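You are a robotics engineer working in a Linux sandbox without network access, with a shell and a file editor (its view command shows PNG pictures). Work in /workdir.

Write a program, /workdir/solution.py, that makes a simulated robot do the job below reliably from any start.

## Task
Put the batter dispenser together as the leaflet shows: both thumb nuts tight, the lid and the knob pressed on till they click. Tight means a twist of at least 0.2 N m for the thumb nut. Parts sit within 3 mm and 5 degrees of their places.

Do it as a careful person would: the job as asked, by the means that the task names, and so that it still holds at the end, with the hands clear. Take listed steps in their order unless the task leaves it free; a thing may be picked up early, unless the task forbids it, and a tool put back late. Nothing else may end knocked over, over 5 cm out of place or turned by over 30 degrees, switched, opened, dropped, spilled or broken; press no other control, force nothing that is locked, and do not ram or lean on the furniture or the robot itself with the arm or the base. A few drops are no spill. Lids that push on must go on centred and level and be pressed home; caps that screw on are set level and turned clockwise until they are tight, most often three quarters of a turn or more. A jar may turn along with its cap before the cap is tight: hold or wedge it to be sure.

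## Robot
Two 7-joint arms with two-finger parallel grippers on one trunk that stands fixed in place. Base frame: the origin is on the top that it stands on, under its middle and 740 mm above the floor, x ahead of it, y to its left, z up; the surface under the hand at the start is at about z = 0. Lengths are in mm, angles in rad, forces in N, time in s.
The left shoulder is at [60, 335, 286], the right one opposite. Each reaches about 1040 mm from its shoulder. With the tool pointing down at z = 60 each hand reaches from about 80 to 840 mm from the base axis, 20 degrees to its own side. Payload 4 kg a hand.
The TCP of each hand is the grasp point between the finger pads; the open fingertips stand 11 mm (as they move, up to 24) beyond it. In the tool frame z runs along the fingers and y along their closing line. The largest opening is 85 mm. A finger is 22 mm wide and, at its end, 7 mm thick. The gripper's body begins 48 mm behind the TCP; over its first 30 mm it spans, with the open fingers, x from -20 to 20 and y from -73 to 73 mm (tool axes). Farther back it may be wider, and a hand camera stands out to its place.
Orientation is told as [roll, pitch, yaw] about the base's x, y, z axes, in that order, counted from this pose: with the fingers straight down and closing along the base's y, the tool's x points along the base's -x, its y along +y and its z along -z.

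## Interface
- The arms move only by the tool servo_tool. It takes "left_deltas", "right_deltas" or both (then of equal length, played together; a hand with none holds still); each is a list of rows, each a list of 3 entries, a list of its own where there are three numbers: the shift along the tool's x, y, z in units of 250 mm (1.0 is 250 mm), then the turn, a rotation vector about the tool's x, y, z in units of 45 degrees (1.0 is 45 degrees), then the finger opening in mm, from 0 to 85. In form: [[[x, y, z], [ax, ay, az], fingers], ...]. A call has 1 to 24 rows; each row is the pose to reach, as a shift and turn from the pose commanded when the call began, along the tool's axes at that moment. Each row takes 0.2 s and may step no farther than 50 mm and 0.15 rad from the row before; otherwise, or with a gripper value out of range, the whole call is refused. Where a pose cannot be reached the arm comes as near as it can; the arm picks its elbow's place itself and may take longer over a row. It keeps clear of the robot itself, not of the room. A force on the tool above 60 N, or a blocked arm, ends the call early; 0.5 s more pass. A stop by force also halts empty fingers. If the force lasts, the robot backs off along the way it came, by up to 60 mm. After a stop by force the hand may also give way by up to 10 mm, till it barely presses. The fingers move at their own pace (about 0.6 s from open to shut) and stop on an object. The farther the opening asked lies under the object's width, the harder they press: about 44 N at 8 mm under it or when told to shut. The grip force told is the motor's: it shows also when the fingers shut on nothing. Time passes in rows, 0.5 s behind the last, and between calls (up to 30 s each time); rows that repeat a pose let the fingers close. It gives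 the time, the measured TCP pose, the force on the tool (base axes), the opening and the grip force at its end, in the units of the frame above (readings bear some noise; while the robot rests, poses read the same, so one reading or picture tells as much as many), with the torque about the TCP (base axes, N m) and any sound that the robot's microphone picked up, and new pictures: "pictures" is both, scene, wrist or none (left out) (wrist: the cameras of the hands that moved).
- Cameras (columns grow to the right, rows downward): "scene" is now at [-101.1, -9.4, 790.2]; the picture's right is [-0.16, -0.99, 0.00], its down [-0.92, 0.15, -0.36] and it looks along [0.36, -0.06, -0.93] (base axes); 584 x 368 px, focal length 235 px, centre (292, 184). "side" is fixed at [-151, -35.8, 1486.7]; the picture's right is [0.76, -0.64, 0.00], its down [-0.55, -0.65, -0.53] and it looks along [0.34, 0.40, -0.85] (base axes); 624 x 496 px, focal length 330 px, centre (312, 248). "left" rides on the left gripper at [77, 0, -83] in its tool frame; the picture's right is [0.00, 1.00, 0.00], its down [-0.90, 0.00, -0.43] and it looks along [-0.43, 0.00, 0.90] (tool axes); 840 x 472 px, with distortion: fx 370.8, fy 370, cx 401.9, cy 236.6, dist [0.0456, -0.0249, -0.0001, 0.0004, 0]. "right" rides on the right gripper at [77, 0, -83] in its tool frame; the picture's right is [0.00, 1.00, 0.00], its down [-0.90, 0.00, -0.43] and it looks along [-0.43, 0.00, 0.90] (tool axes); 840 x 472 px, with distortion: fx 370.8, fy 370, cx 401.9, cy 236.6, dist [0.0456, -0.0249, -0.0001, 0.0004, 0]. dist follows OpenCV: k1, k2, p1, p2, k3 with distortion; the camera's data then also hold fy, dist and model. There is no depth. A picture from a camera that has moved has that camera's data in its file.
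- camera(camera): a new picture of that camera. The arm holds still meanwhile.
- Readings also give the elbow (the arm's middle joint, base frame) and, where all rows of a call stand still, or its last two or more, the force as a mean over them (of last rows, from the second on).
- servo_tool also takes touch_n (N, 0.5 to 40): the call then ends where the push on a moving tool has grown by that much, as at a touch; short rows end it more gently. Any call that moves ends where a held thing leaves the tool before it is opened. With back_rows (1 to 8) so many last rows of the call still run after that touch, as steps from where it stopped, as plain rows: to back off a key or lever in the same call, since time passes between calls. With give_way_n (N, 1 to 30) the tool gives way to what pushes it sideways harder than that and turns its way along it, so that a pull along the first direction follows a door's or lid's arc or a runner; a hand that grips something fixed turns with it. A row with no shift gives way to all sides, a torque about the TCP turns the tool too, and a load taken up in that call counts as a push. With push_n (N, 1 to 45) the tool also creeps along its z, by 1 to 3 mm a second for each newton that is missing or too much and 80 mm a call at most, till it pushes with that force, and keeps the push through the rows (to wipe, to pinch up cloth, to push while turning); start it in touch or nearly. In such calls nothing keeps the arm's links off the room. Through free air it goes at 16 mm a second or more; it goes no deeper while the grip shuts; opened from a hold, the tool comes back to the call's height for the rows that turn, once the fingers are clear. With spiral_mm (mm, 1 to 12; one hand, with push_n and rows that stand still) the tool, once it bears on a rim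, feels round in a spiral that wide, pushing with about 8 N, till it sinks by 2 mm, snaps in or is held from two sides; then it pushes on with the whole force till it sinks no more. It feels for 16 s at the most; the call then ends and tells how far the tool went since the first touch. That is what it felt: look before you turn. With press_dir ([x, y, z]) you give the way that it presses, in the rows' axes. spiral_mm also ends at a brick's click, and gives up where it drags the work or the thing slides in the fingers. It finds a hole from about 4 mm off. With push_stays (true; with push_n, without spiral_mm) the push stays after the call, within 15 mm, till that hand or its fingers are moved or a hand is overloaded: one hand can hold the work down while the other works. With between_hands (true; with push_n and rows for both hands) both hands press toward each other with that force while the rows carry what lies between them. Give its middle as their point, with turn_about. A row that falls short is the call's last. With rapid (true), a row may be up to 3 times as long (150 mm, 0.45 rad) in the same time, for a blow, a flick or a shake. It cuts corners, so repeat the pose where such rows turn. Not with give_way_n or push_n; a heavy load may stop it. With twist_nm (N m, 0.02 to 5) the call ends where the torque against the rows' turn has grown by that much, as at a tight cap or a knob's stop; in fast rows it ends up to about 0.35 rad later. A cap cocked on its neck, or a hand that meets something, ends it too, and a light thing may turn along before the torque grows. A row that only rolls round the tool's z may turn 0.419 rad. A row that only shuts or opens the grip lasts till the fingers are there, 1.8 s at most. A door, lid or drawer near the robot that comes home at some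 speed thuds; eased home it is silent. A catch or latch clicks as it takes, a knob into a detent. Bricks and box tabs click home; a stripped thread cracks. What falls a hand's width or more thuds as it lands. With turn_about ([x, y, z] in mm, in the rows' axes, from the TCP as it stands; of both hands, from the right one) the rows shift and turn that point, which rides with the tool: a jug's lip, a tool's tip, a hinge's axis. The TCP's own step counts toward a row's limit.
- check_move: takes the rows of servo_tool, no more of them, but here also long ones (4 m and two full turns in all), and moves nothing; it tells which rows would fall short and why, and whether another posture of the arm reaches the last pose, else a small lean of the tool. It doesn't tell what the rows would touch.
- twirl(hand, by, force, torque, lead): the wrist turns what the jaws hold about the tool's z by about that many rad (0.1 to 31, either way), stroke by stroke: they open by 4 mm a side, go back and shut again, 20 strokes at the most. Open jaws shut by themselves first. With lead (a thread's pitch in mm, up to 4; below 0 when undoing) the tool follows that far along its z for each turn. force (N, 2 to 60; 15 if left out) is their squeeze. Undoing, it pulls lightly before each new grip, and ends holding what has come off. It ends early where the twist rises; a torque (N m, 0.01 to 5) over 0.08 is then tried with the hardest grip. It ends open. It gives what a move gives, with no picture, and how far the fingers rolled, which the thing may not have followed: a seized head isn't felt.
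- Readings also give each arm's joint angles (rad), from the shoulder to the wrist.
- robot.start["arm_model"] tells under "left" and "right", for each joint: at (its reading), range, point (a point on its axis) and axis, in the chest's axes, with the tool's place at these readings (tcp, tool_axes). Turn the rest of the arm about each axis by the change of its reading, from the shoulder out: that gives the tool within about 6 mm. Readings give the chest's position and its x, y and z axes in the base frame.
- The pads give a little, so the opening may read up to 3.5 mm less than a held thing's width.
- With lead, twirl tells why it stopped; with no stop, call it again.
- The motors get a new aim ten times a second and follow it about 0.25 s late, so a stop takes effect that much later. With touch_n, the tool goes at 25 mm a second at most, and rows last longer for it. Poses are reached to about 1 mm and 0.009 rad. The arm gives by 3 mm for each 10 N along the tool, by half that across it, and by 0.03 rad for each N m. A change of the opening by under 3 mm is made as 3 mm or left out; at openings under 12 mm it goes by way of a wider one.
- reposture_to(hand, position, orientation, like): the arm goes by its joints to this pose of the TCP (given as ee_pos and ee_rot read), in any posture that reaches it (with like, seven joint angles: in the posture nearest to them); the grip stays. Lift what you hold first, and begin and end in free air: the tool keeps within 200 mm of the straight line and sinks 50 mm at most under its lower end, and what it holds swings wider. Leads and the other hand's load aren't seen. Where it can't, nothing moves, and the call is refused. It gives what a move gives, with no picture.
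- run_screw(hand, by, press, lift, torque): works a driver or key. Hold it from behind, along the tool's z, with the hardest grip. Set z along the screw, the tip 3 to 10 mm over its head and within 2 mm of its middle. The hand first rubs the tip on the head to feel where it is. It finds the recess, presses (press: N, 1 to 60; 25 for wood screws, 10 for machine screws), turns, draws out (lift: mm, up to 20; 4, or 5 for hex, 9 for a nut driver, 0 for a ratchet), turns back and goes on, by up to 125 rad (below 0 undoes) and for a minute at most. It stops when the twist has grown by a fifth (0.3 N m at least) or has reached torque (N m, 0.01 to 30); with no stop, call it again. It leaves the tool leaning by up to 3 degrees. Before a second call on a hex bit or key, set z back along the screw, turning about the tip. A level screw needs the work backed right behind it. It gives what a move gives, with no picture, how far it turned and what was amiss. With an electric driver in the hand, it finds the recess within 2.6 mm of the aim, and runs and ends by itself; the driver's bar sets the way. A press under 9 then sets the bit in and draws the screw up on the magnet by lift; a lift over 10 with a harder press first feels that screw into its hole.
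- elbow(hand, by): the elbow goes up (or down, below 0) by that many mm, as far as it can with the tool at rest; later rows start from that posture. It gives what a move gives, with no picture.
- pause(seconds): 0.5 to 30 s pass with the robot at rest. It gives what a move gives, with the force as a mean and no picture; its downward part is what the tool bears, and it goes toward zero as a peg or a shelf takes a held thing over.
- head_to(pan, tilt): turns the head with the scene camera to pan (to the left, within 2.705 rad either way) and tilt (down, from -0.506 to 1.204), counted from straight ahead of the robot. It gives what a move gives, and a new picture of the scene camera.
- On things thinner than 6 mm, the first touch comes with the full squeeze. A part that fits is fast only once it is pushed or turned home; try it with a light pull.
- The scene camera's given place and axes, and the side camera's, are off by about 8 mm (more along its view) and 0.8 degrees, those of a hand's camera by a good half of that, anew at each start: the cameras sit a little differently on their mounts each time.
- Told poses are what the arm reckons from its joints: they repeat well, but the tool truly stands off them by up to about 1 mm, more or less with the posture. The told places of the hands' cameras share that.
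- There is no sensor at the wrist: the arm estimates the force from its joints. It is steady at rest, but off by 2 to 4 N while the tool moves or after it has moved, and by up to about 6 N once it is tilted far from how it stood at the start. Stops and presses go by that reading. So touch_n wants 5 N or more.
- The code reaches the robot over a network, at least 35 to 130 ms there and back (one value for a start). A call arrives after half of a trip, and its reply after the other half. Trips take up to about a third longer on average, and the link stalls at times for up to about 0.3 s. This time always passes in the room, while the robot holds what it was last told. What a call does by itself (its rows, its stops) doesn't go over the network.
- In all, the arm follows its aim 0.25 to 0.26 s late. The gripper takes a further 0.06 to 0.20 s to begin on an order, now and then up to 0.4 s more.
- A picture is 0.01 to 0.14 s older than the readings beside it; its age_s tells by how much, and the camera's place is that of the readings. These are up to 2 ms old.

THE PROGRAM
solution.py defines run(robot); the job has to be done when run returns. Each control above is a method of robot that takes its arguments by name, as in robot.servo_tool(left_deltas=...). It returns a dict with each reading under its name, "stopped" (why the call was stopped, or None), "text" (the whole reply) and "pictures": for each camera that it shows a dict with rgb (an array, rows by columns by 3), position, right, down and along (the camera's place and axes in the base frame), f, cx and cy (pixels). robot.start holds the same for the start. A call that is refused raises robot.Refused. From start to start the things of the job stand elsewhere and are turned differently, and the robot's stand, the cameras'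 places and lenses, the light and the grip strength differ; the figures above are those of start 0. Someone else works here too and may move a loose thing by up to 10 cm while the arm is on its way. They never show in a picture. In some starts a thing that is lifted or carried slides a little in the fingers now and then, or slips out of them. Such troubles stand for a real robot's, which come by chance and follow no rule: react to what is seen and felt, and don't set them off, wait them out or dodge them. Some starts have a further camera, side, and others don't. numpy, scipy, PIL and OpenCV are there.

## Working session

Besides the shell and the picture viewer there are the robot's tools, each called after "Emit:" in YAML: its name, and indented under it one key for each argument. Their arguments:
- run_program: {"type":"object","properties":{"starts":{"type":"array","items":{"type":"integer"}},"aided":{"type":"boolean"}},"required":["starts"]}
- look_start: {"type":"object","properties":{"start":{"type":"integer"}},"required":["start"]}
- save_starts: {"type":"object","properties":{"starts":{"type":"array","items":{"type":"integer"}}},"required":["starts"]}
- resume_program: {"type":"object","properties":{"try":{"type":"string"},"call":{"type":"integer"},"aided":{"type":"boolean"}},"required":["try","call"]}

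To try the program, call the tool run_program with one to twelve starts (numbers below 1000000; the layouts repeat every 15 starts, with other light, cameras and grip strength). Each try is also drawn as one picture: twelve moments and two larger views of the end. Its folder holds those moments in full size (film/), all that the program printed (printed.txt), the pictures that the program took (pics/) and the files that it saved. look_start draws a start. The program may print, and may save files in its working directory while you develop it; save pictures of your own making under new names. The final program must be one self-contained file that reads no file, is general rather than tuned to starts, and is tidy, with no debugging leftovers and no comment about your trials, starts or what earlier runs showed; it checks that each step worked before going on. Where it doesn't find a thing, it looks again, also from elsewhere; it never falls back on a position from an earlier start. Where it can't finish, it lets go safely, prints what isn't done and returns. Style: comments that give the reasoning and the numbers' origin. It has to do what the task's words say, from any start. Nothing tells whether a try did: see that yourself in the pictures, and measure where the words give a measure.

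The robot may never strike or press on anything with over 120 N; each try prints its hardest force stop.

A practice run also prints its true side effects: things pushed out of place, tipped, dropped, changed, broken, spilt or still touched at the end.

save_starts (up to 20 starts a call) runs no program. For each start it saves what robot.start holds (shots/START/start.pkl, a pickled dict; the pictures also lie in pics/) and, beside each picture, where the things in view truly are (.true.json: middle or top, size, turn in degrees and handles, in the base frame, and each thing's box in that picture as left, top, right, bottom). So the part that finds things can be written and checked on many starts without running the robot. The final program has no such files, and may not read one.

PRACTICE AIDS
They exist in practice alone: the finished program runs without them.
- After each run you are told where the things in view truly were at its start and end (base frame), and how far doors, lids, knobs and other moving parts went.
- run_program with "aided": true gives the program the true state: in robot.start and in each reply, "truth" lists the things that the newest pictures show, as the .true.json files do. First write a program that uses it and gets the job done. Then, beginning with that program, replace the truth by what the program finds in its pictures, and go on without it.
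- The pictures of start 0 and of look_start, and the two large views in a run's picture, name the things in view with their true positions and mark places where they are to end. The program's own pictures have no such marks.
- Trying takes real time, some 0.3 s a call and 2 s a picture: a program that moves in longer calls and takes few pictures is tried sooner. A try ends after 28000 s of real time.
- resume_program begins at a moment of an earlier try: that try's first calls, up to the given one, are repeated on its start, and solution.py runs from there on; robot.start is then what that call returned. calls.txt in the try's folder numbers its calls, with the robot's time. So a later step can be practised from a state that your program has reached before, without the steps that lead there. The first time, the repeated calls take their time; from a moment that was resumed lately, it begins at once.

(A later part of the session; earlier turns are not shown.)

View /tmp/a.png

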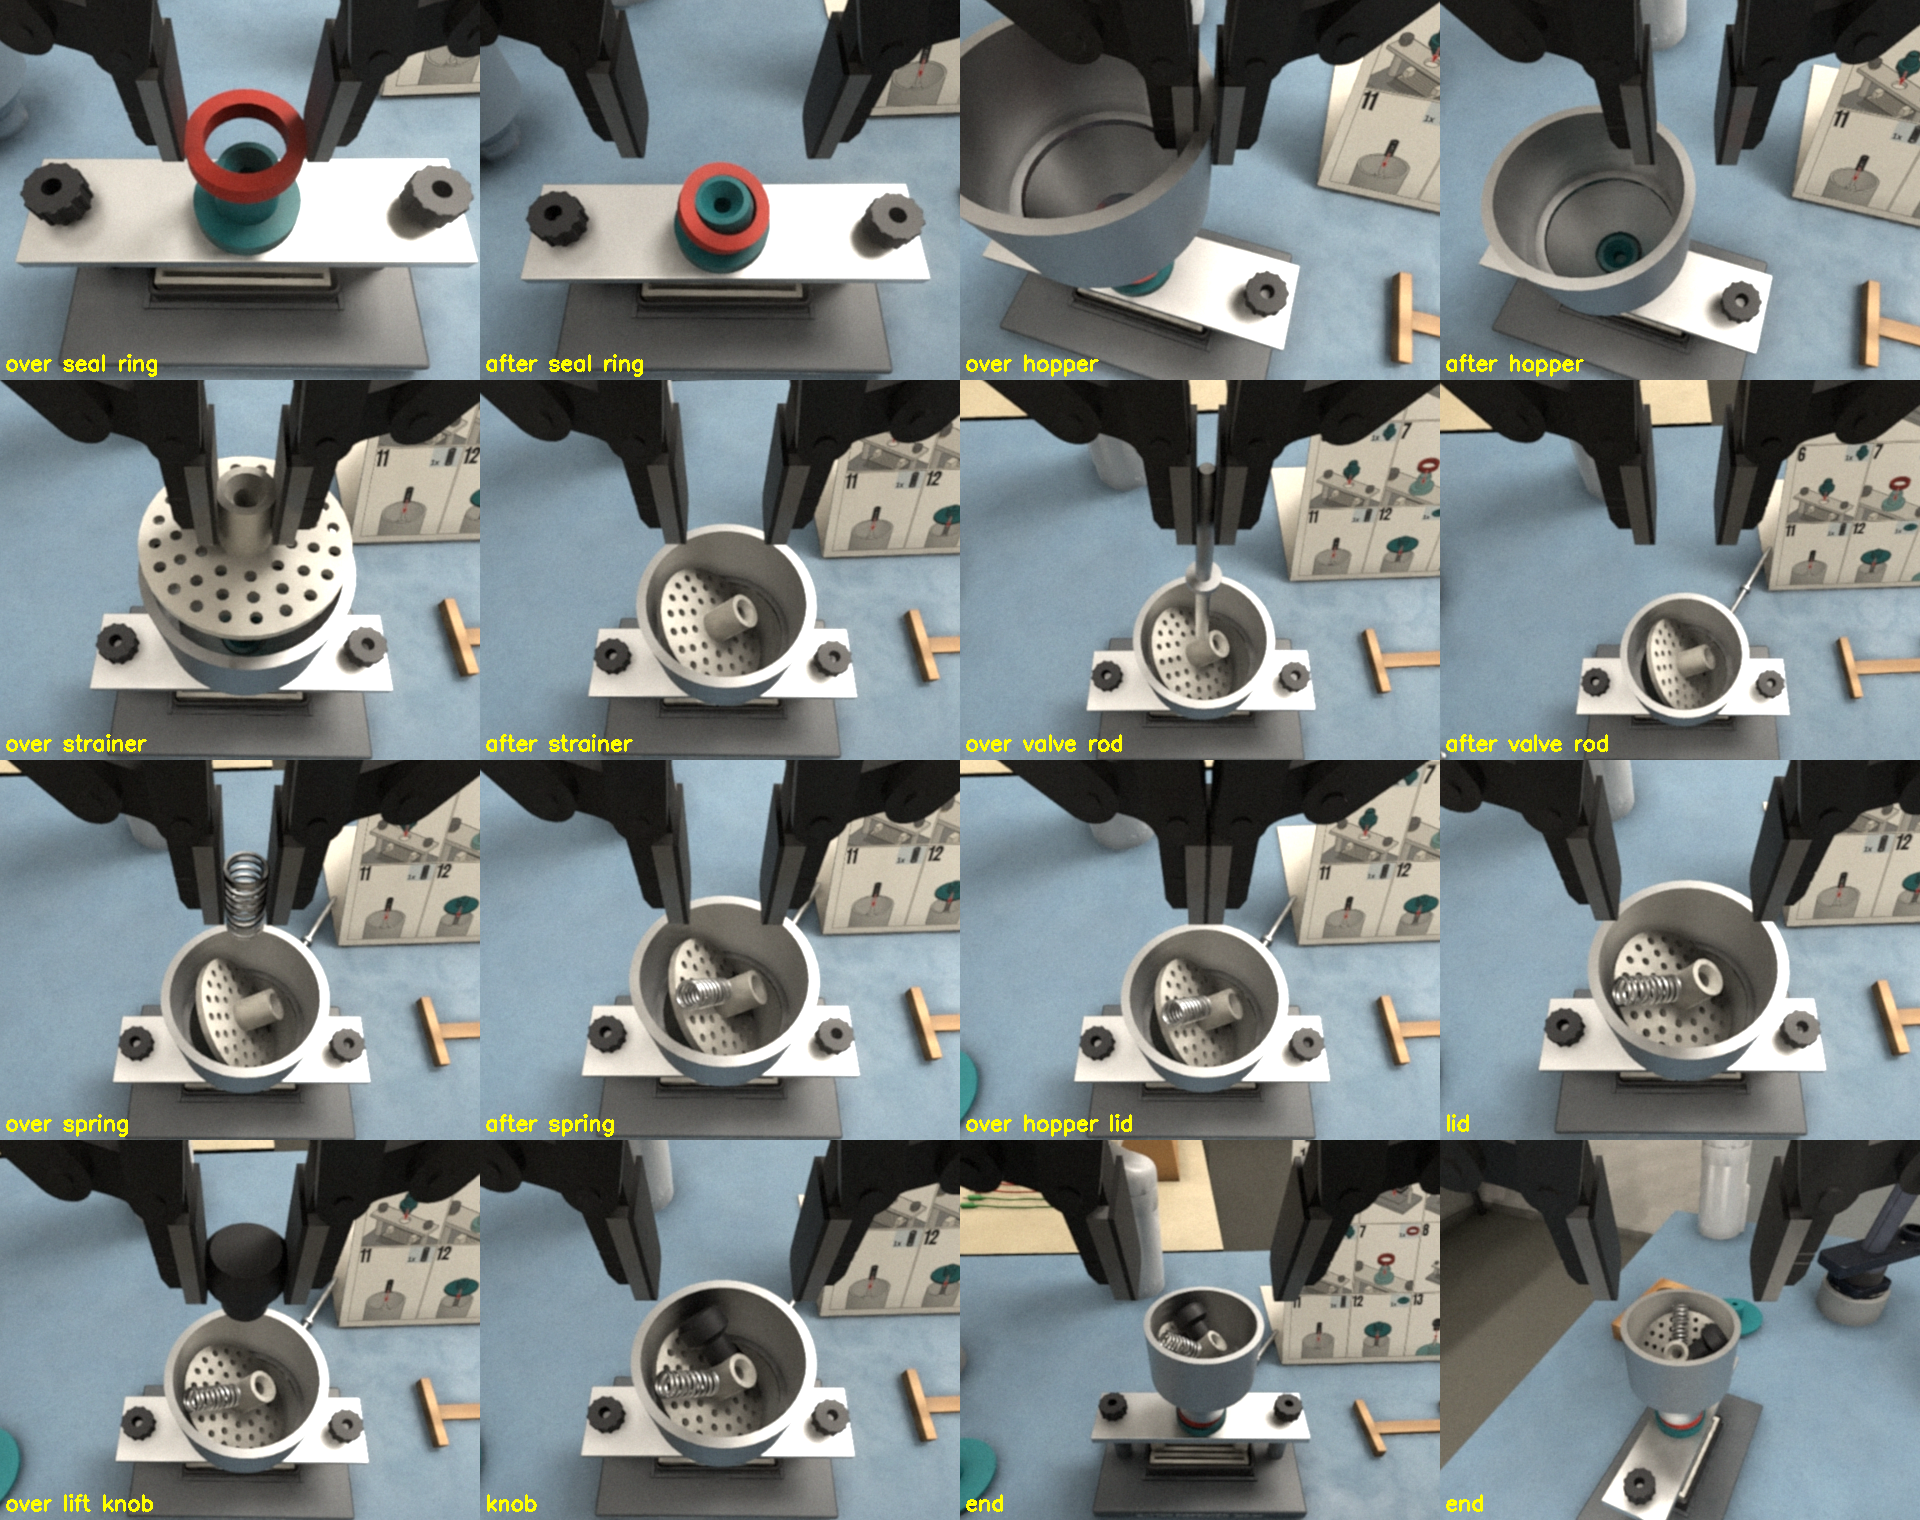

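```bash
cd /workdir; ls -la . src dev runs; cat src/00_head.py src/10_solids.py
```

```text
.:
total 40
drwxr-xr-x  8 agent agent 4096 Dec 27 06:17 .
drwxr-xr-x 22 root  root  4096 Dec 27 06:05 ..
drwxr-xr-x  2 agent agent 4096 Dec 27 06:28 dev
drwxr-xr-x  2 agent agent 4096 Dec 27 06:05 pics
drwxr-xr-x  9 agent agent 4096 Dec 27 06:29 runs
drwxr-xr-x 17 agent agent 4096 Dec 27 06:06 shots
-rw-r--r--  1 agent agent 7094 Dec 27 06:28 solution.py
drwxr-xr-x  2 agent agent 4096 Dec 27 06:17 src
drwxr-xr-x  3 agent agent 4096 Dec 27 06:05 start0

dev:
total 52
drwxr-xr-x 2 agent agent 4096 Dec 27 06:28 .
drwxr-xr-x 8 agent agent 4096 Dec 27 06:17 ..
-rw-r--r-- 1 agent agent 3901 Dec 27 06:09 base0.py
-rw-r--r-- 1 agent agent 4674 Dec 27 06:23 base1.py
-rw-r--r-- 1 agent agent  560 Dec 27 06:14 crop.py
-rw-r--r-- 1 agent agent 2069 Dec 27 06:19 exp1.py
-rw-r--r-- 1 agent agent 2090 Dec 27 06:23 exp2.py
-rw-r--r-- 1 agent agent 2420 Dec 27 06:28 exp3.py
-rw-r--r-- 1 agent agent 4894 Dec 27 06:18 meas.py
-rw-r--r-- 1 agent agent  623 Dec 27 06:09 mont.py
-rw-r--r-- 1 agent agent  112 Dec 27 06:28 pr.sh

runs:
total 36
drwxr-xr-x 9 agent agent 4096 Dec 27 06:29 .
drwxr-xr-x 8 agent agent 4096 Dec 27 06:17 ..
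drwxr-xr-x 4 agent agent 4096 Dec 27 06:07 002_start0
drwxr-xr-x 4 agent agent 4096 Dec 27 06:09 003_start0
drwxr-xr-x 4 agent agent 4096 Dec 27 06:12 004_start0
drwxr-xr-x 4 agent agent 4096 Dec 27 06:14 005_start0
drwxr-xr-x 4 agent agent 4096 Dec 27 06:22 006_start0
drwxr-xr-x 4 agent agent 4096 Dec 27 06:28 007_start0
drwxr-xr-x 4 agent agent 4096 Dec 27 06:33 008_start0

src:
total 20
drwxr-xr-x 2 agent agent 4096 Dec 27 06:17 .
drwxr-xr-x 8 agent agent 4096 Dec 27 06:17 ..
-rw-r--r-- 1 agent agent 1951 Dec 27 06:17 00_head.py
-rw-r--r-- 1 agent agent 4105 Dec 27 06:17 10_solids.py
import cv2
import numpy as np
from scipy.spatial.transform import Rotation

UP = np.array([0.0, 0.0, 1.0])


# ---------------------------------------------------------------- poses

def wrap(angle, period=2 * np.pi):
    """The angle brought into half a period either side of zero."""
    return (angle + period / 2) % period - period / 2


def turn(rotvec):
    return Rotation.from_rotvec(rotvec).as_matrix()


def rotvec_of(matrix):
    return Rotation.from_matrix(matrix).as_rotvec()


def heading(vector):
    return float(np.arctan2(vector[1], vector[0]))


def level(angle):
    """The level unit vector with this heading."""
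    return np.array([np.cos(angle), np.sin(angle), 0.0])


class Pose:
    """A place p and axes R (as columns) in some frame."""

    def __init__(self, p=(0, 0, 0), R=None):
        self.p = np.array(p, float)
        self.R = np.eye(3) if R is None else np.array(R, float)

    @staticmethod
    def upright(x, y, z=0.0, yaw=0.0):
        return Pose((x, y, z), turn(UP * yaw))

    def __mul__(self, other):
        return Pose(self.R @ other.p + self.p, self.R @ other.R)

    def inverse(self):
        return Pose(-self.R.T @ self.p, self.R.T)

    def outer(self, points):
        return np.asarray(points) @ self.R.T + self.p

    def inner(self, points):
        return (np.asarray(points) - self.p) @ self.R

    def shifted(self, shift):
        return Pose(self.p + shift, self.R)

    def raised(self, height):
        return self.shifted(UP * height)

    def turned(self, rotvec, about=None):
        about = self.p if about is None else about
        return Pose(turn(rotvec) @ (self.p - about) + about, turn(rotvec) @ self.R)

    @property
    def yaw(self):
        """Heading of the x axis, read off y so that it also holds for a tool that leans."""
        return heading(self.R[:, 1]) - np.pi / 2

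    @property
    def tilt(self):
        return float(np.arccos(np.clip(self.R[2, 2], -1, 1)))


# ---------------------------------------------------------------- shapes

def box_distance(excess):
    """Signed distance from a box, given how far a point lies beyond each pair of faces."""
    outside = np.sqrt(sum(np.maximum(e, 0) ** 2 for e in excess))
    return outside + np.minimum(np.maximum.reduce(excess), 0)


def line_samples(a, b, spacing):
    a, b = np.array(a, float), np.array(b, float)
    length = np.linalg.norm(b - a)
    count = max(1, int(length / spacing))
    steps = (np.arange(count) + 0.5) / count
    return a + steps[:, None] * (b - a), np.tile((b - a) / length, (count, 1))


def circle_samples(radius, z, x, spacing):
    angle = np.linspace(0, 2 * np.pi, max(12, int(2 * np.pi * radius / spacing)), endpoint=False)
    c, s = np.cos(angle), np.sin(angle)
    return np.c_[x + radius * c, radius * s, z + 0 * c], np.c_[-s, c, 0 * c]


class Round:
    """A cylinder or cone about an upright axis at x, with or without a bore.

    radius and bore are one number or a (bottom, top) pair.
    """

    def __init__(self, radius, z0, z1, bore=0.0, x=0.0):
        self.radius, self.bore = np.broadcast_to(radius, 2), np.broadcast_to(bore, 2)
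        self.z, self.x = (z0, z1), x

    def distance(self, points):
        z = points[..., 2]
        rho = np.hypot(points[..., 0] - self.x, points[..., 1])
        radial = rho - np.interp(z, self.z, self.radius)
        if self.bore.any():
            radial = np.maximum(radial, np.interp(z, self.z, self.bore) - rho)
        return box_distance([radial, np.maximum(self.z[0] - z, z - self.z[1])])

    def edges(self, eye, spacing):
        found = [circle_samples(r, z, self.x, spacing)
                 for radii in (self.radius, self.bore) for r, z in zip(radii, self.z) if r > 0]
        # The outline of the mantle lies where the line of sight grazes it.
        sight = eye - (self.x, 0, self.z[0])
        slope = (self.radius[1] - self.radius[0]) / (self.z[1] - self.z[0])
        graze = (self.radius[0] + slope * sight[2]) / max(np.hypot(*sight[:2]), 1e-6)
        if abs(graze) < 1:
            for side in (-1, 1):
                out = level(heading(sight) + side * np.arccos(graze))
                ends = [out * r + (self.x, 0, z) for r, z in zip(self.radius, self.z)]
                found.append(line_samples(*ends, spacing))
        return found


class Box:
    """A box with its middle over (x, y); with a wall it is a frame, open above and below."""

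    def __init__(self, length, width, z0, z1, wall=0.0, x=0.0, y=0.0):
        self.half = np.array([length, width, z1 - z0]) / 2
        self.middle = np.array([x, y, (z0 + z1) / 2])
        self.wall = wall

    def distance(self, points):
        x, y, z = np.moveaxis(np.abs(points - self.middle) - self.half, -1, 0)
        if self.wall:
            return np.maximum(box_distance([x, y, z]), -np.maximum(x, y) - self.wall)
        return box_distance([x, y, z])

    def edges(self, eye, spacing):
        signs = np.array([[1, 1, 1], [-1, 1, 1], [-1, -1, 1], [1, -1, 1]])
        top = self.middle + signs * self.half
        foot = top - UP * 2 * self.half[2]
        loops = [top, foot]
        if self.wall:
            loops.append(top - signs * (self.wall, self.wall, 0))
        found = [line_samples(loop[i - 1], loop[i], spacing) for loop in loops for i in range(4)]
        return found + [line_samples(a, b, spacing) for a, b in zip(foot, top)]


class Shape:
    """Solids that make up one thing, and holes (radius, z, x) of which only the rim counts."""

    def __init__(self, *solids, holes=()):
        self.solids, self.holes = solids, holes

    def distance(self, points):
        return np.minimum.reduce([solid.distance(points) for solid in self.solids])

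    def edges(self, eye, spacing):
        """Points on the edges seen from eye, hidden or not, and the edges' directions."""
        found = [edge for solid in self.solids for edge in solid.edges(eye, spacing)]
        found += [circle_samples(*hole, spacing) for hole in self.holes]
        return np.vstack([f[0] for f in found]), np.vstack([f[1] for f in found])
```

```bash
cd /workdir; cat dev/meas.py; cat dev/base1.py; cat dev/exp3.py
```

```text
import pickle,sys
for f in ('00_head','10_solids'): exec(open(f'/workdir/src/{f}.py').read())
np.set_printoptions(suppress=True,precision=2,linewidth=200)
class View:
    def __init__(s,pic,mount,told=None):
        s.pic=pic; s.mount=mount
        R=np.array([pic['right'],pic['down'],pic['along']]).T; u,_,vt=np.linalg.svd(R)
        s.told=told or Pose(pic['position'],u@vt)
        s.img=cv2.GaussianBlur(np.sqrt(pic['rgb'].astype(np.float32)+8),(0,0),0.7)
    @property
    def pose(s): return s.told*Pose(s.mount[:3],turn(s.mount[3:]))
    def project(s,P):
        c=s.pose.inner(P); x=c[...,0]/c[...,2]; y=c[...,1]/c[...,2]; k1,k2,p1,p2,k3=s.pic['dist']; r=x*x+y*y; g=1+r*(k1+r*k2)
        return np.stack([(x*g+2*p1*x*y+p2*(r+2*x*x))*s.pic['f']+s.pic['cx'],(y*g+p1*(r+2*y*y)+2*p2*x*y)*s.pic['fy']+s.pic['cy']],-1)
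    def sample(s,uv):
        sh=uv.shape[:-1]; uv=uv.reshape(sh[0],-1,2).astype(np.float32)
        return cv2.remap(s.img,uv,None,cv2.INTER_LINEAR,borderMode=cv2.BORDER_REPLICATE).reshape(*sh,3)
def visible(v,shape,pose,spacing=2.):
    eye=pose.inner(v.pose.p); P,T=shape.edges(eye,spacing)
    d=eye-P; d/=np.linalg.norm(d,axis=1)[:,None]
    st=np.r_[np.arange(1,12,1.),np.arange(12,130,2.)]
    ok=shape.distance(P[:,None]+d[:,None]*st[:,None]).min(1)>-0.05
    P,T=pose.outer(P[ok]),T[ok]@pose.R.T
    uv=v.project(P); ok=(uv>8).all(1)&(uv[:,0]<832)&(uv[:,1]<464)&(v.pose.inner(P)[:,2]>30)
    ok&=~((uv[:,1]>285)&(np.abs(uv[:,0]-402)>110))
    return P[ok],T[ok]
def match(v,P,T,w):
    uv=v.project(P); t=v.project(P+T*0.1)-uv; t/=np.linalg.norm(t,axis=1)[:,None]+1e-9; n=np.c_[-t[:,1],t[:,0]]
    o=np.arange(-w-1,w+1.01,0.5)
    pr=sum(v.sample(uv[:,None]+n[:,None]*o[:,None]+t[:,None]*k) for k in(-1.5,0,1.5))/3
    g=np.linalg.norm(pr[:,2:]-pr[:,:-2],axis=2); o=o[1:-1]
    pk=(g[:,1:-1]>=g[:,2:])&(g[:,1:-1]>g[:,:-2]); sc=g[:,1:-1]*pk*np.exp(-.5*(o[1:-1]/w)**2)
    i=sc.argmax(1)+1; a=np.arange(len(i)); l,m,r=g[a,i-1],g[a,i],g[a,i+1]
    off=o[i]+0.25*(l-r)/np.minimum(l-2*m+r,-1e-6)
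    wt=np.clip((m-0.12)/0.5,0,1)*(sc.max(1)>0)
    G=np.stack([((v.project(P+e*0.1)-uv)*n).sum(1)/0.1 for e in np.eye(3)],1)
    return np.where(wt>0,off,0),wt,G
def draw(v,things,sc=3,c=None,half=None):
    im=cv2.resize(np.clip(v.pic['rgb'][...,::-1]*1.3,0,255).astype(np.uint8),None,fx=sc,fy=sc,interpolation=cv2.INTER_CUBIC)
    for sh,po in things:
        P,T=visible(v,sh,po,2.)
        for u in v.project(P): cv2.circle(im,tuple(np.round((u+.5)*sc-.5).astype(int)),1,(0,255,255),-1)
    if c is not None:
        u=(v.project(np.array(c,float))*sc).astype(int); im=cv2.getRectSubPix(im,(2*half,2*half),(float(u[0]),float(u[1])))
    return im[::-1,::-1]
def bundle(obs,poses,mount,widths=(12,12,8,8,5,5,3,3,2,2,2),fixmount=False,dof=(0,1,5)):
    names=list(poses)
    for w in widths:
        A=np.zeros((6+6*len(names),)*2); b=np.zeros(len(A)); rs=[]
        for v,n,sh in obs:
            P,T=visible(v,sh,poses[n])
            if len(P)<5: continue
            off,wt,G=match(v,P,T,w); wt=wt/(1+(off/(0.35*w))**2)**2/len(P)*100
            J=np.zeros((len(P),len(A))); k=6+6*names.index(n); c=v.pose
            J[:,k:k+3]=G; J[:,k+3:k+6]=np.cross(P-poses[n].p,G)
            J[:,:3]=-G@c.R; J[:,3:6]=-np.cross(P-c.p,G)@c.R
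            A+=J.T@(J*wt[:,None]); b+=J.T@(wt*off); rs.append((wt*off**2).sum()/wt.sum())
        pr=np.full(6,1e12); pr[list(dof)]=1e-2
        A+=np.diag(np.r_[[1e12]*6 if fixmount else [1e-2]*3+[1e3]*3,np.tile(pr,len(names))])
        x=np.linalg.solve(A,b); mount+=x[:6]
        for i,n in enumerate(names): poses[n]=poses[n].turned(x[9+6*i:12+6*i]).shifted(x[6+6*i:9+6*i])
    return np.sqrt(np.mean(rs))
CAMAX=np.array([[0,1,0],[-.9031,0,-.4294],[-.4294,0,.9031]]).T
def mkview(e,mount):
    p=e['pic']; R=np.array([p['right'],p['down'],p['along']]).T; u,_,vt=np.linalg.svd(R); R=u@vt
    return View(p,mount,Pose(np.array(e['read'][e['cam']+'_ee_pos'])+R@CAMAX.T@[77,0,-83],R))
def refine(views,poses,make,x0,ws=(3,3,2,2,1.5,1.5,1.5),prior=1.):
    """fit shape parameters x of make(x)"""
    x=np.array(x0,float)
    for w in ws:
        A=np.eye(len(x))*prior; b=prior*(np.array(x0)-x)
        for v,po in zip(views,poses):
            eye=po.inner(v.pose.p); sh=make(x); P,T=sh.edges(eye,2.)
            Pv,Tv=visible(v,sh,po); W=po.outer(P)
            if len(Pv)<3: continue
            idx=np.array([np.abs(W-q).sum(1).argmin() for q in Pv])
            off,wt,G=match(v,Pv,Tv,w); wt=wt/(1+(off/(0.4*w))**2)**2
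            J=[]
            for k in range(len(x)):
                for eps in(1e-4,-1e-4):
                    y=x.copy(); y[k]+=eps; Q=make(y).edges(eye,2.)[0]
                    if len(Q)==len(P): break
                J.append((((Q-P)[idx]@po.R.T)*G).sum(1)/eps if len(Q)==len(P) else 0*off)
            J=np.array(J).T; A+=J.T@(J*wt[:,None]); b+=J.T@(wt*off)
        x+=np.linalg.solve(A,b)
    return x
import numpy as np, cv2, json, time, pickle
from scipy.spatial.transform import Rotation as Rot
np.set_printoptions(suppress=True,precision=2,linewidth=200)
R0=np.diag([-1.,1,-1])
def rpy2R(r): return Rot.from_euler('xyz',r).as_matrix()@R0
def R2rpy(R): return Rot.from_matrix(R@R0).as_euler('xyz')
def down(yaw,pitch=0,roll=0): return rpy2R([roll,pitch,yaw])
def wrap(a): return (a+np.pi)%(2*np.pi)-np.pi
def yawof(R): return np.arctan2(-R[0,1],R[1,1])
def Rz(a): return Rot.from_rotvec([0,0,a]).as_matrix()
TRUTH={}
LOG=[]
class Arm:
    def __init__(s,robot,side):
        s.r=robot; s.side=side; s.sync(robot.start); s.gap=min(85,robot.start[side+'_finger_gap'])
        s.base=np.array([60,330. if side=='left' else -330]); s.sg=-1 if side=='left' else 1
    def sync(s,d):
        s.last=d
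        s.p=np.array(d[s.side+'_ee_pos'],float); s.R=rpy2R(d[s.side+'_ee_rot']); s.q=d[s.side+'_joint angles']
        s.F=np.array(d[s.side+'_contact_force']); s.width=d[s.side+'_finger_gap']
        for t in d.get('truth',[]) or []:
            TRUTH[t['name']]=t
    def rows(s,poses,**kw):
        rows=[]
        for p,R,g in poses:
            rows.append([list(map(float,s.R.T@(p-s.p)/250)),list(map(float,Rot.from_matrix(s.R.T@R).as_rotvec()/(np.pi/4))),float(g)])
        d=s.r.servo_tool(**{s.side+'_deltas':rows},**kw)
        s.gap=poses[-1][2]; s.sync(d); s.notes(d)
        return d
    def notes(s,d):
        for l in d['text'].split('\n'):
            if not l.startswith(('t:','left_','right_','chest','head pan','left joints','right joints','truth')): print('   NOTE',l[:300])
    def play(s,poses,**kw):
        while poses:
            d=s.rows(poses[:20],**kw); poses=poses[20:]
            if d['stopped'] or 'out of reach' in d['text']: break
        return d
    def move(s,p=None,R=None,gap=None,step=40,astep=0.13,hold=0,**kw):
        p=s.p.copy() if p is None else np.array(p,float); R=s.R if R is None else R; gap=s.gap if gap is None else gap
        rv=Rot.from_matrix(s.R.T@R).as_rotvec()
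        n=max(1,int(np.ceil(max(np.linalg.norm(p-s.p)/step,np.linalg.norm(rv)/astep))))
        poses=[(s.p+(p-s.p)*k/n,s.R@Rot.from_rotvec(rv*k/n).as_matrix(),gap) for k in range(1,n+1)]
        poses+=[poses[-1]]*hold
        return s.play(poses,**kw)
    def az(s,p): return np.arctan2(p[1]-s.base[1],p[0]-s.base[0])
    def goto(s,p,R):
        p=np.array(p,float)
        y0=yawof(s.R); y1=yawof(R); da=wrap(s.az(p)-s.az(s.p))
        best=((y1-s.az(p))%(2*np.pi))-((y0-s.az(s.p))%(2*np.pi))+da
        T0=Rot.from_matrix(Rz(-y0)@s.R@R0).as_rotvec(); T1=Rot.from_matrix(Rz(-y1)@R@R0).as_rotvec()
        r0=np.linalg.norm(s.p[:2]-s.base); r1=np.linalg.norm(p[:2]-s.base); a0=s.az(s.p)
        n=max(1,int(np.ceil(max((abs(best)+np.linalg.norm(T1-T0))/0.13,np.linalg.norm([r1-r0,da*max(r0,r1),p[2]-s.p[2]])/42))))
        poses=[]
        for k in range(1,n+1):
            u=k/n; r=r0+(r1-r0)*u; a=a0+da*u
            poses.append((np.r_[s.base+r*np.array([np.cos(a),np.sin(a)]),s.p[2]+(p[2]-s.p[2])*u],Rz(y0+best*u)@Rot.from_rotvec(T0+(T1-T0)*u).as_matrix()@R0,s.gap))
        return s.play(poses)
    def grip(s,g): return s.rows([(s.p,s.R,g)])
    def snap(s,tag='',cam=None):
        cam=cam or s.side
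        d=s.r.camera(camera=cam)
        LOG.append(dict(tag=tag,cam=cam,pic=d['pictures'][cam],truth=d.get('truth'),read={k:v for k,v in s.last.items() if k not in('pictures','text')}))
        return d['pictures'][cam]
    def show(s,tag=''):
        d=s.last; k=s.side
        print(tag,'t',d['t'],'pos',d[k+'_ee_pos'],'rot',d[k+'_ee_rot'],'F',d[k+'_contact_force'],'M',d[k+'_moment'],'gap',d[k+'_finger_gap'],'grip',d[k+'_grip_force'],'q',d[k+'_joint angles'],'stopped',d['stopped'])
def view(target,yaw,el,dist):
    a=np.array([np.cos(yaw)*np.sin(el),np.sin(yaw)*np.sin(el),-np.cos(el)])
    R=down(yaw,-(el-np.radians(25.5)))
    return np.array(target)-a*dist-R@np.array([77,0,-83]),R
def savelog(): pickle.dump(LOG,open('log.pkl','wb'))
def planar(A,p,R):
    v=np.array(p)-R[:,2]*309.5-np.r_[A.base,285.8]; r=np.hypot(v[0],v[1]); d=np.hypot(r,v[2]); az=np.arctan2(v[1],v[0])
    q4=np.arccos(np.clip((d*d-420.8**2-314.3**2)/(2*420.8*314.3),-1,1)); q2=np.arctan2(r,v[2])-np.arctan2(314.3*np.sin(q4),420.8+314.3*np.cos(q4))
    return [A.sg*az,q2,0,q4,0,np.pi-q2-q4,A.sg*((yawof(R)-az)%(2*np.pi)-np.pi)]
def jump(A,p,R):
    q=planar(A,p,R); t=A.last['t']
    try:
        d=A.r.reposture_to(hand=A.side,position=list(map(float,p)),orientation=list(map(float,R2rpy(R))),like=list(map(float,q)))
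        A.sync(d); A.notes(d); print('   jump %.1f s'%(d['t']-t),'err',A.p-p,np.array(A.q)-q)
    except A.r.Refused as e: print('REFUSED',e)
def tip(g): return min(24,11+np.sqrt(57.05**2-(g/2-5)**2)-43)
def tr(n):
    t=TRUTH[n]; print('     truth',n,t['centre'],t['foot_top_z'],t['yaw'],t['tilt'])
def pick(A,xy,z,yaw,open_,shut,h=200):
    A.move(A.p+[0,0,max(0,h-A.p[2])]); A.gap=open_
    jump(A,[xy[0],xy[1],h],down(yaw)); A.move([xy[0],xy[1],z+40],down(yaw),hold=1); A.move([xy[0],xy[1],z],down(yaw),step=15,hold=1); A.show('at')
    A.grip(shut); A.show('grip'); A.move(A.p+[0,0,45],step=15,hold=2); A.show('lifted'); A.snap('held')
def place(A,xy,z,yaw,open_,name,h=200,over=25,release=True):
    A.move(A.p+[0,0,max(0,h-A.p[2])])
    jump(A,[xy[0],xy[1],h],down(yaw)); A.move([xy[0],xy[1],z+over],down(yaw),hold=1); A.move([xy[0],xy[1],z+over],down(yaw),hold=2); A.show('over'); A.snap('over '+name); tr(name)
    A.move([xy[0],xy[1],z-4],down(yaw),step=3,touch_n=7); A.show('down %.1f'%z); 
    if release:
        A.grip(open_); A.move(A.p+[0,0,50],step=15); A.snap('after '+name); tr(name)


def run(robot):
    L=Arm(robot,'left'); Rr=Arm(robot,'right'); rad=np.radians
    c=np.array([369,146.]); a=rad(42); u=np.array([np.cos(a),np.sin(a)])
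    L.snap('x')
    pick(L,(603,124),1.5+tip(42),a+np.pi/2,56,39.5);  place(L,c,24.3+96,a+np.pi/2,52,'seal ring',over=40)
    y=2.6; e=np.array([-np.sin(y),np.cos(y)])*-41.6
    pick(L,np.array([143,106])+e,80+24,y,24,0,h=260); place(L,c+e,104+104,y,20,'hopper',h=280,over=30)
    pick(L,(234,-229),12+24,1.5,36,0,h=280); place(L,c,36+154,2.3,26,'strainer',h=280,over=65)
    pick(L,(340,-74),120+24,1.8,30,0,h=280); place(L,c,144+109,2.3,20,'valve rod',h=360,over=90)
    L.move(L.p+[0,0,30])
    pick(L,(212,-76),14+24,1.8,30,11,h=320); place(L,c,38+195,2.3,24,'spring',h=320,over=70)
    pick(L,(80,-95),14+24,-2.5,44,0,h=320); place(L,c,38+197,2.3,40,'hopper lid',h=320,over=70,release=False)
    d=L.rows([(L.p,L.R,0)]*12,push_n=25); L.show('push'); tr('hopper lid')
    L.grip(44); L.move(L.p+[0,0,70]); L.snap('lid'); tr('hopper lid'); tr('valve rod')
    pick(L,(704,186),12+24,2.5,44,0,h=250); L.move(L.p+[0,0,150]); jump(L,[500,150,320],down(2.4)); place(L,c,36+237,2.3,40,'lift knob',h=320,over=35,release=False)
    d=L.rows([(L.p,L.R,0)]*12,push_n=25); L.show('push'); tr('lift knob')
    L.grip(44); L.move(L.p+[0,0,70]); L.snap('knob')
    for yaw,el in ((2.3,45),(-2,45)):
        p,R=view([369,146,170],yaw,rad(el),300); jump(L,p,R); L.snap('end')
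    for n in TRUTH: tr(n)
    savelog()
```

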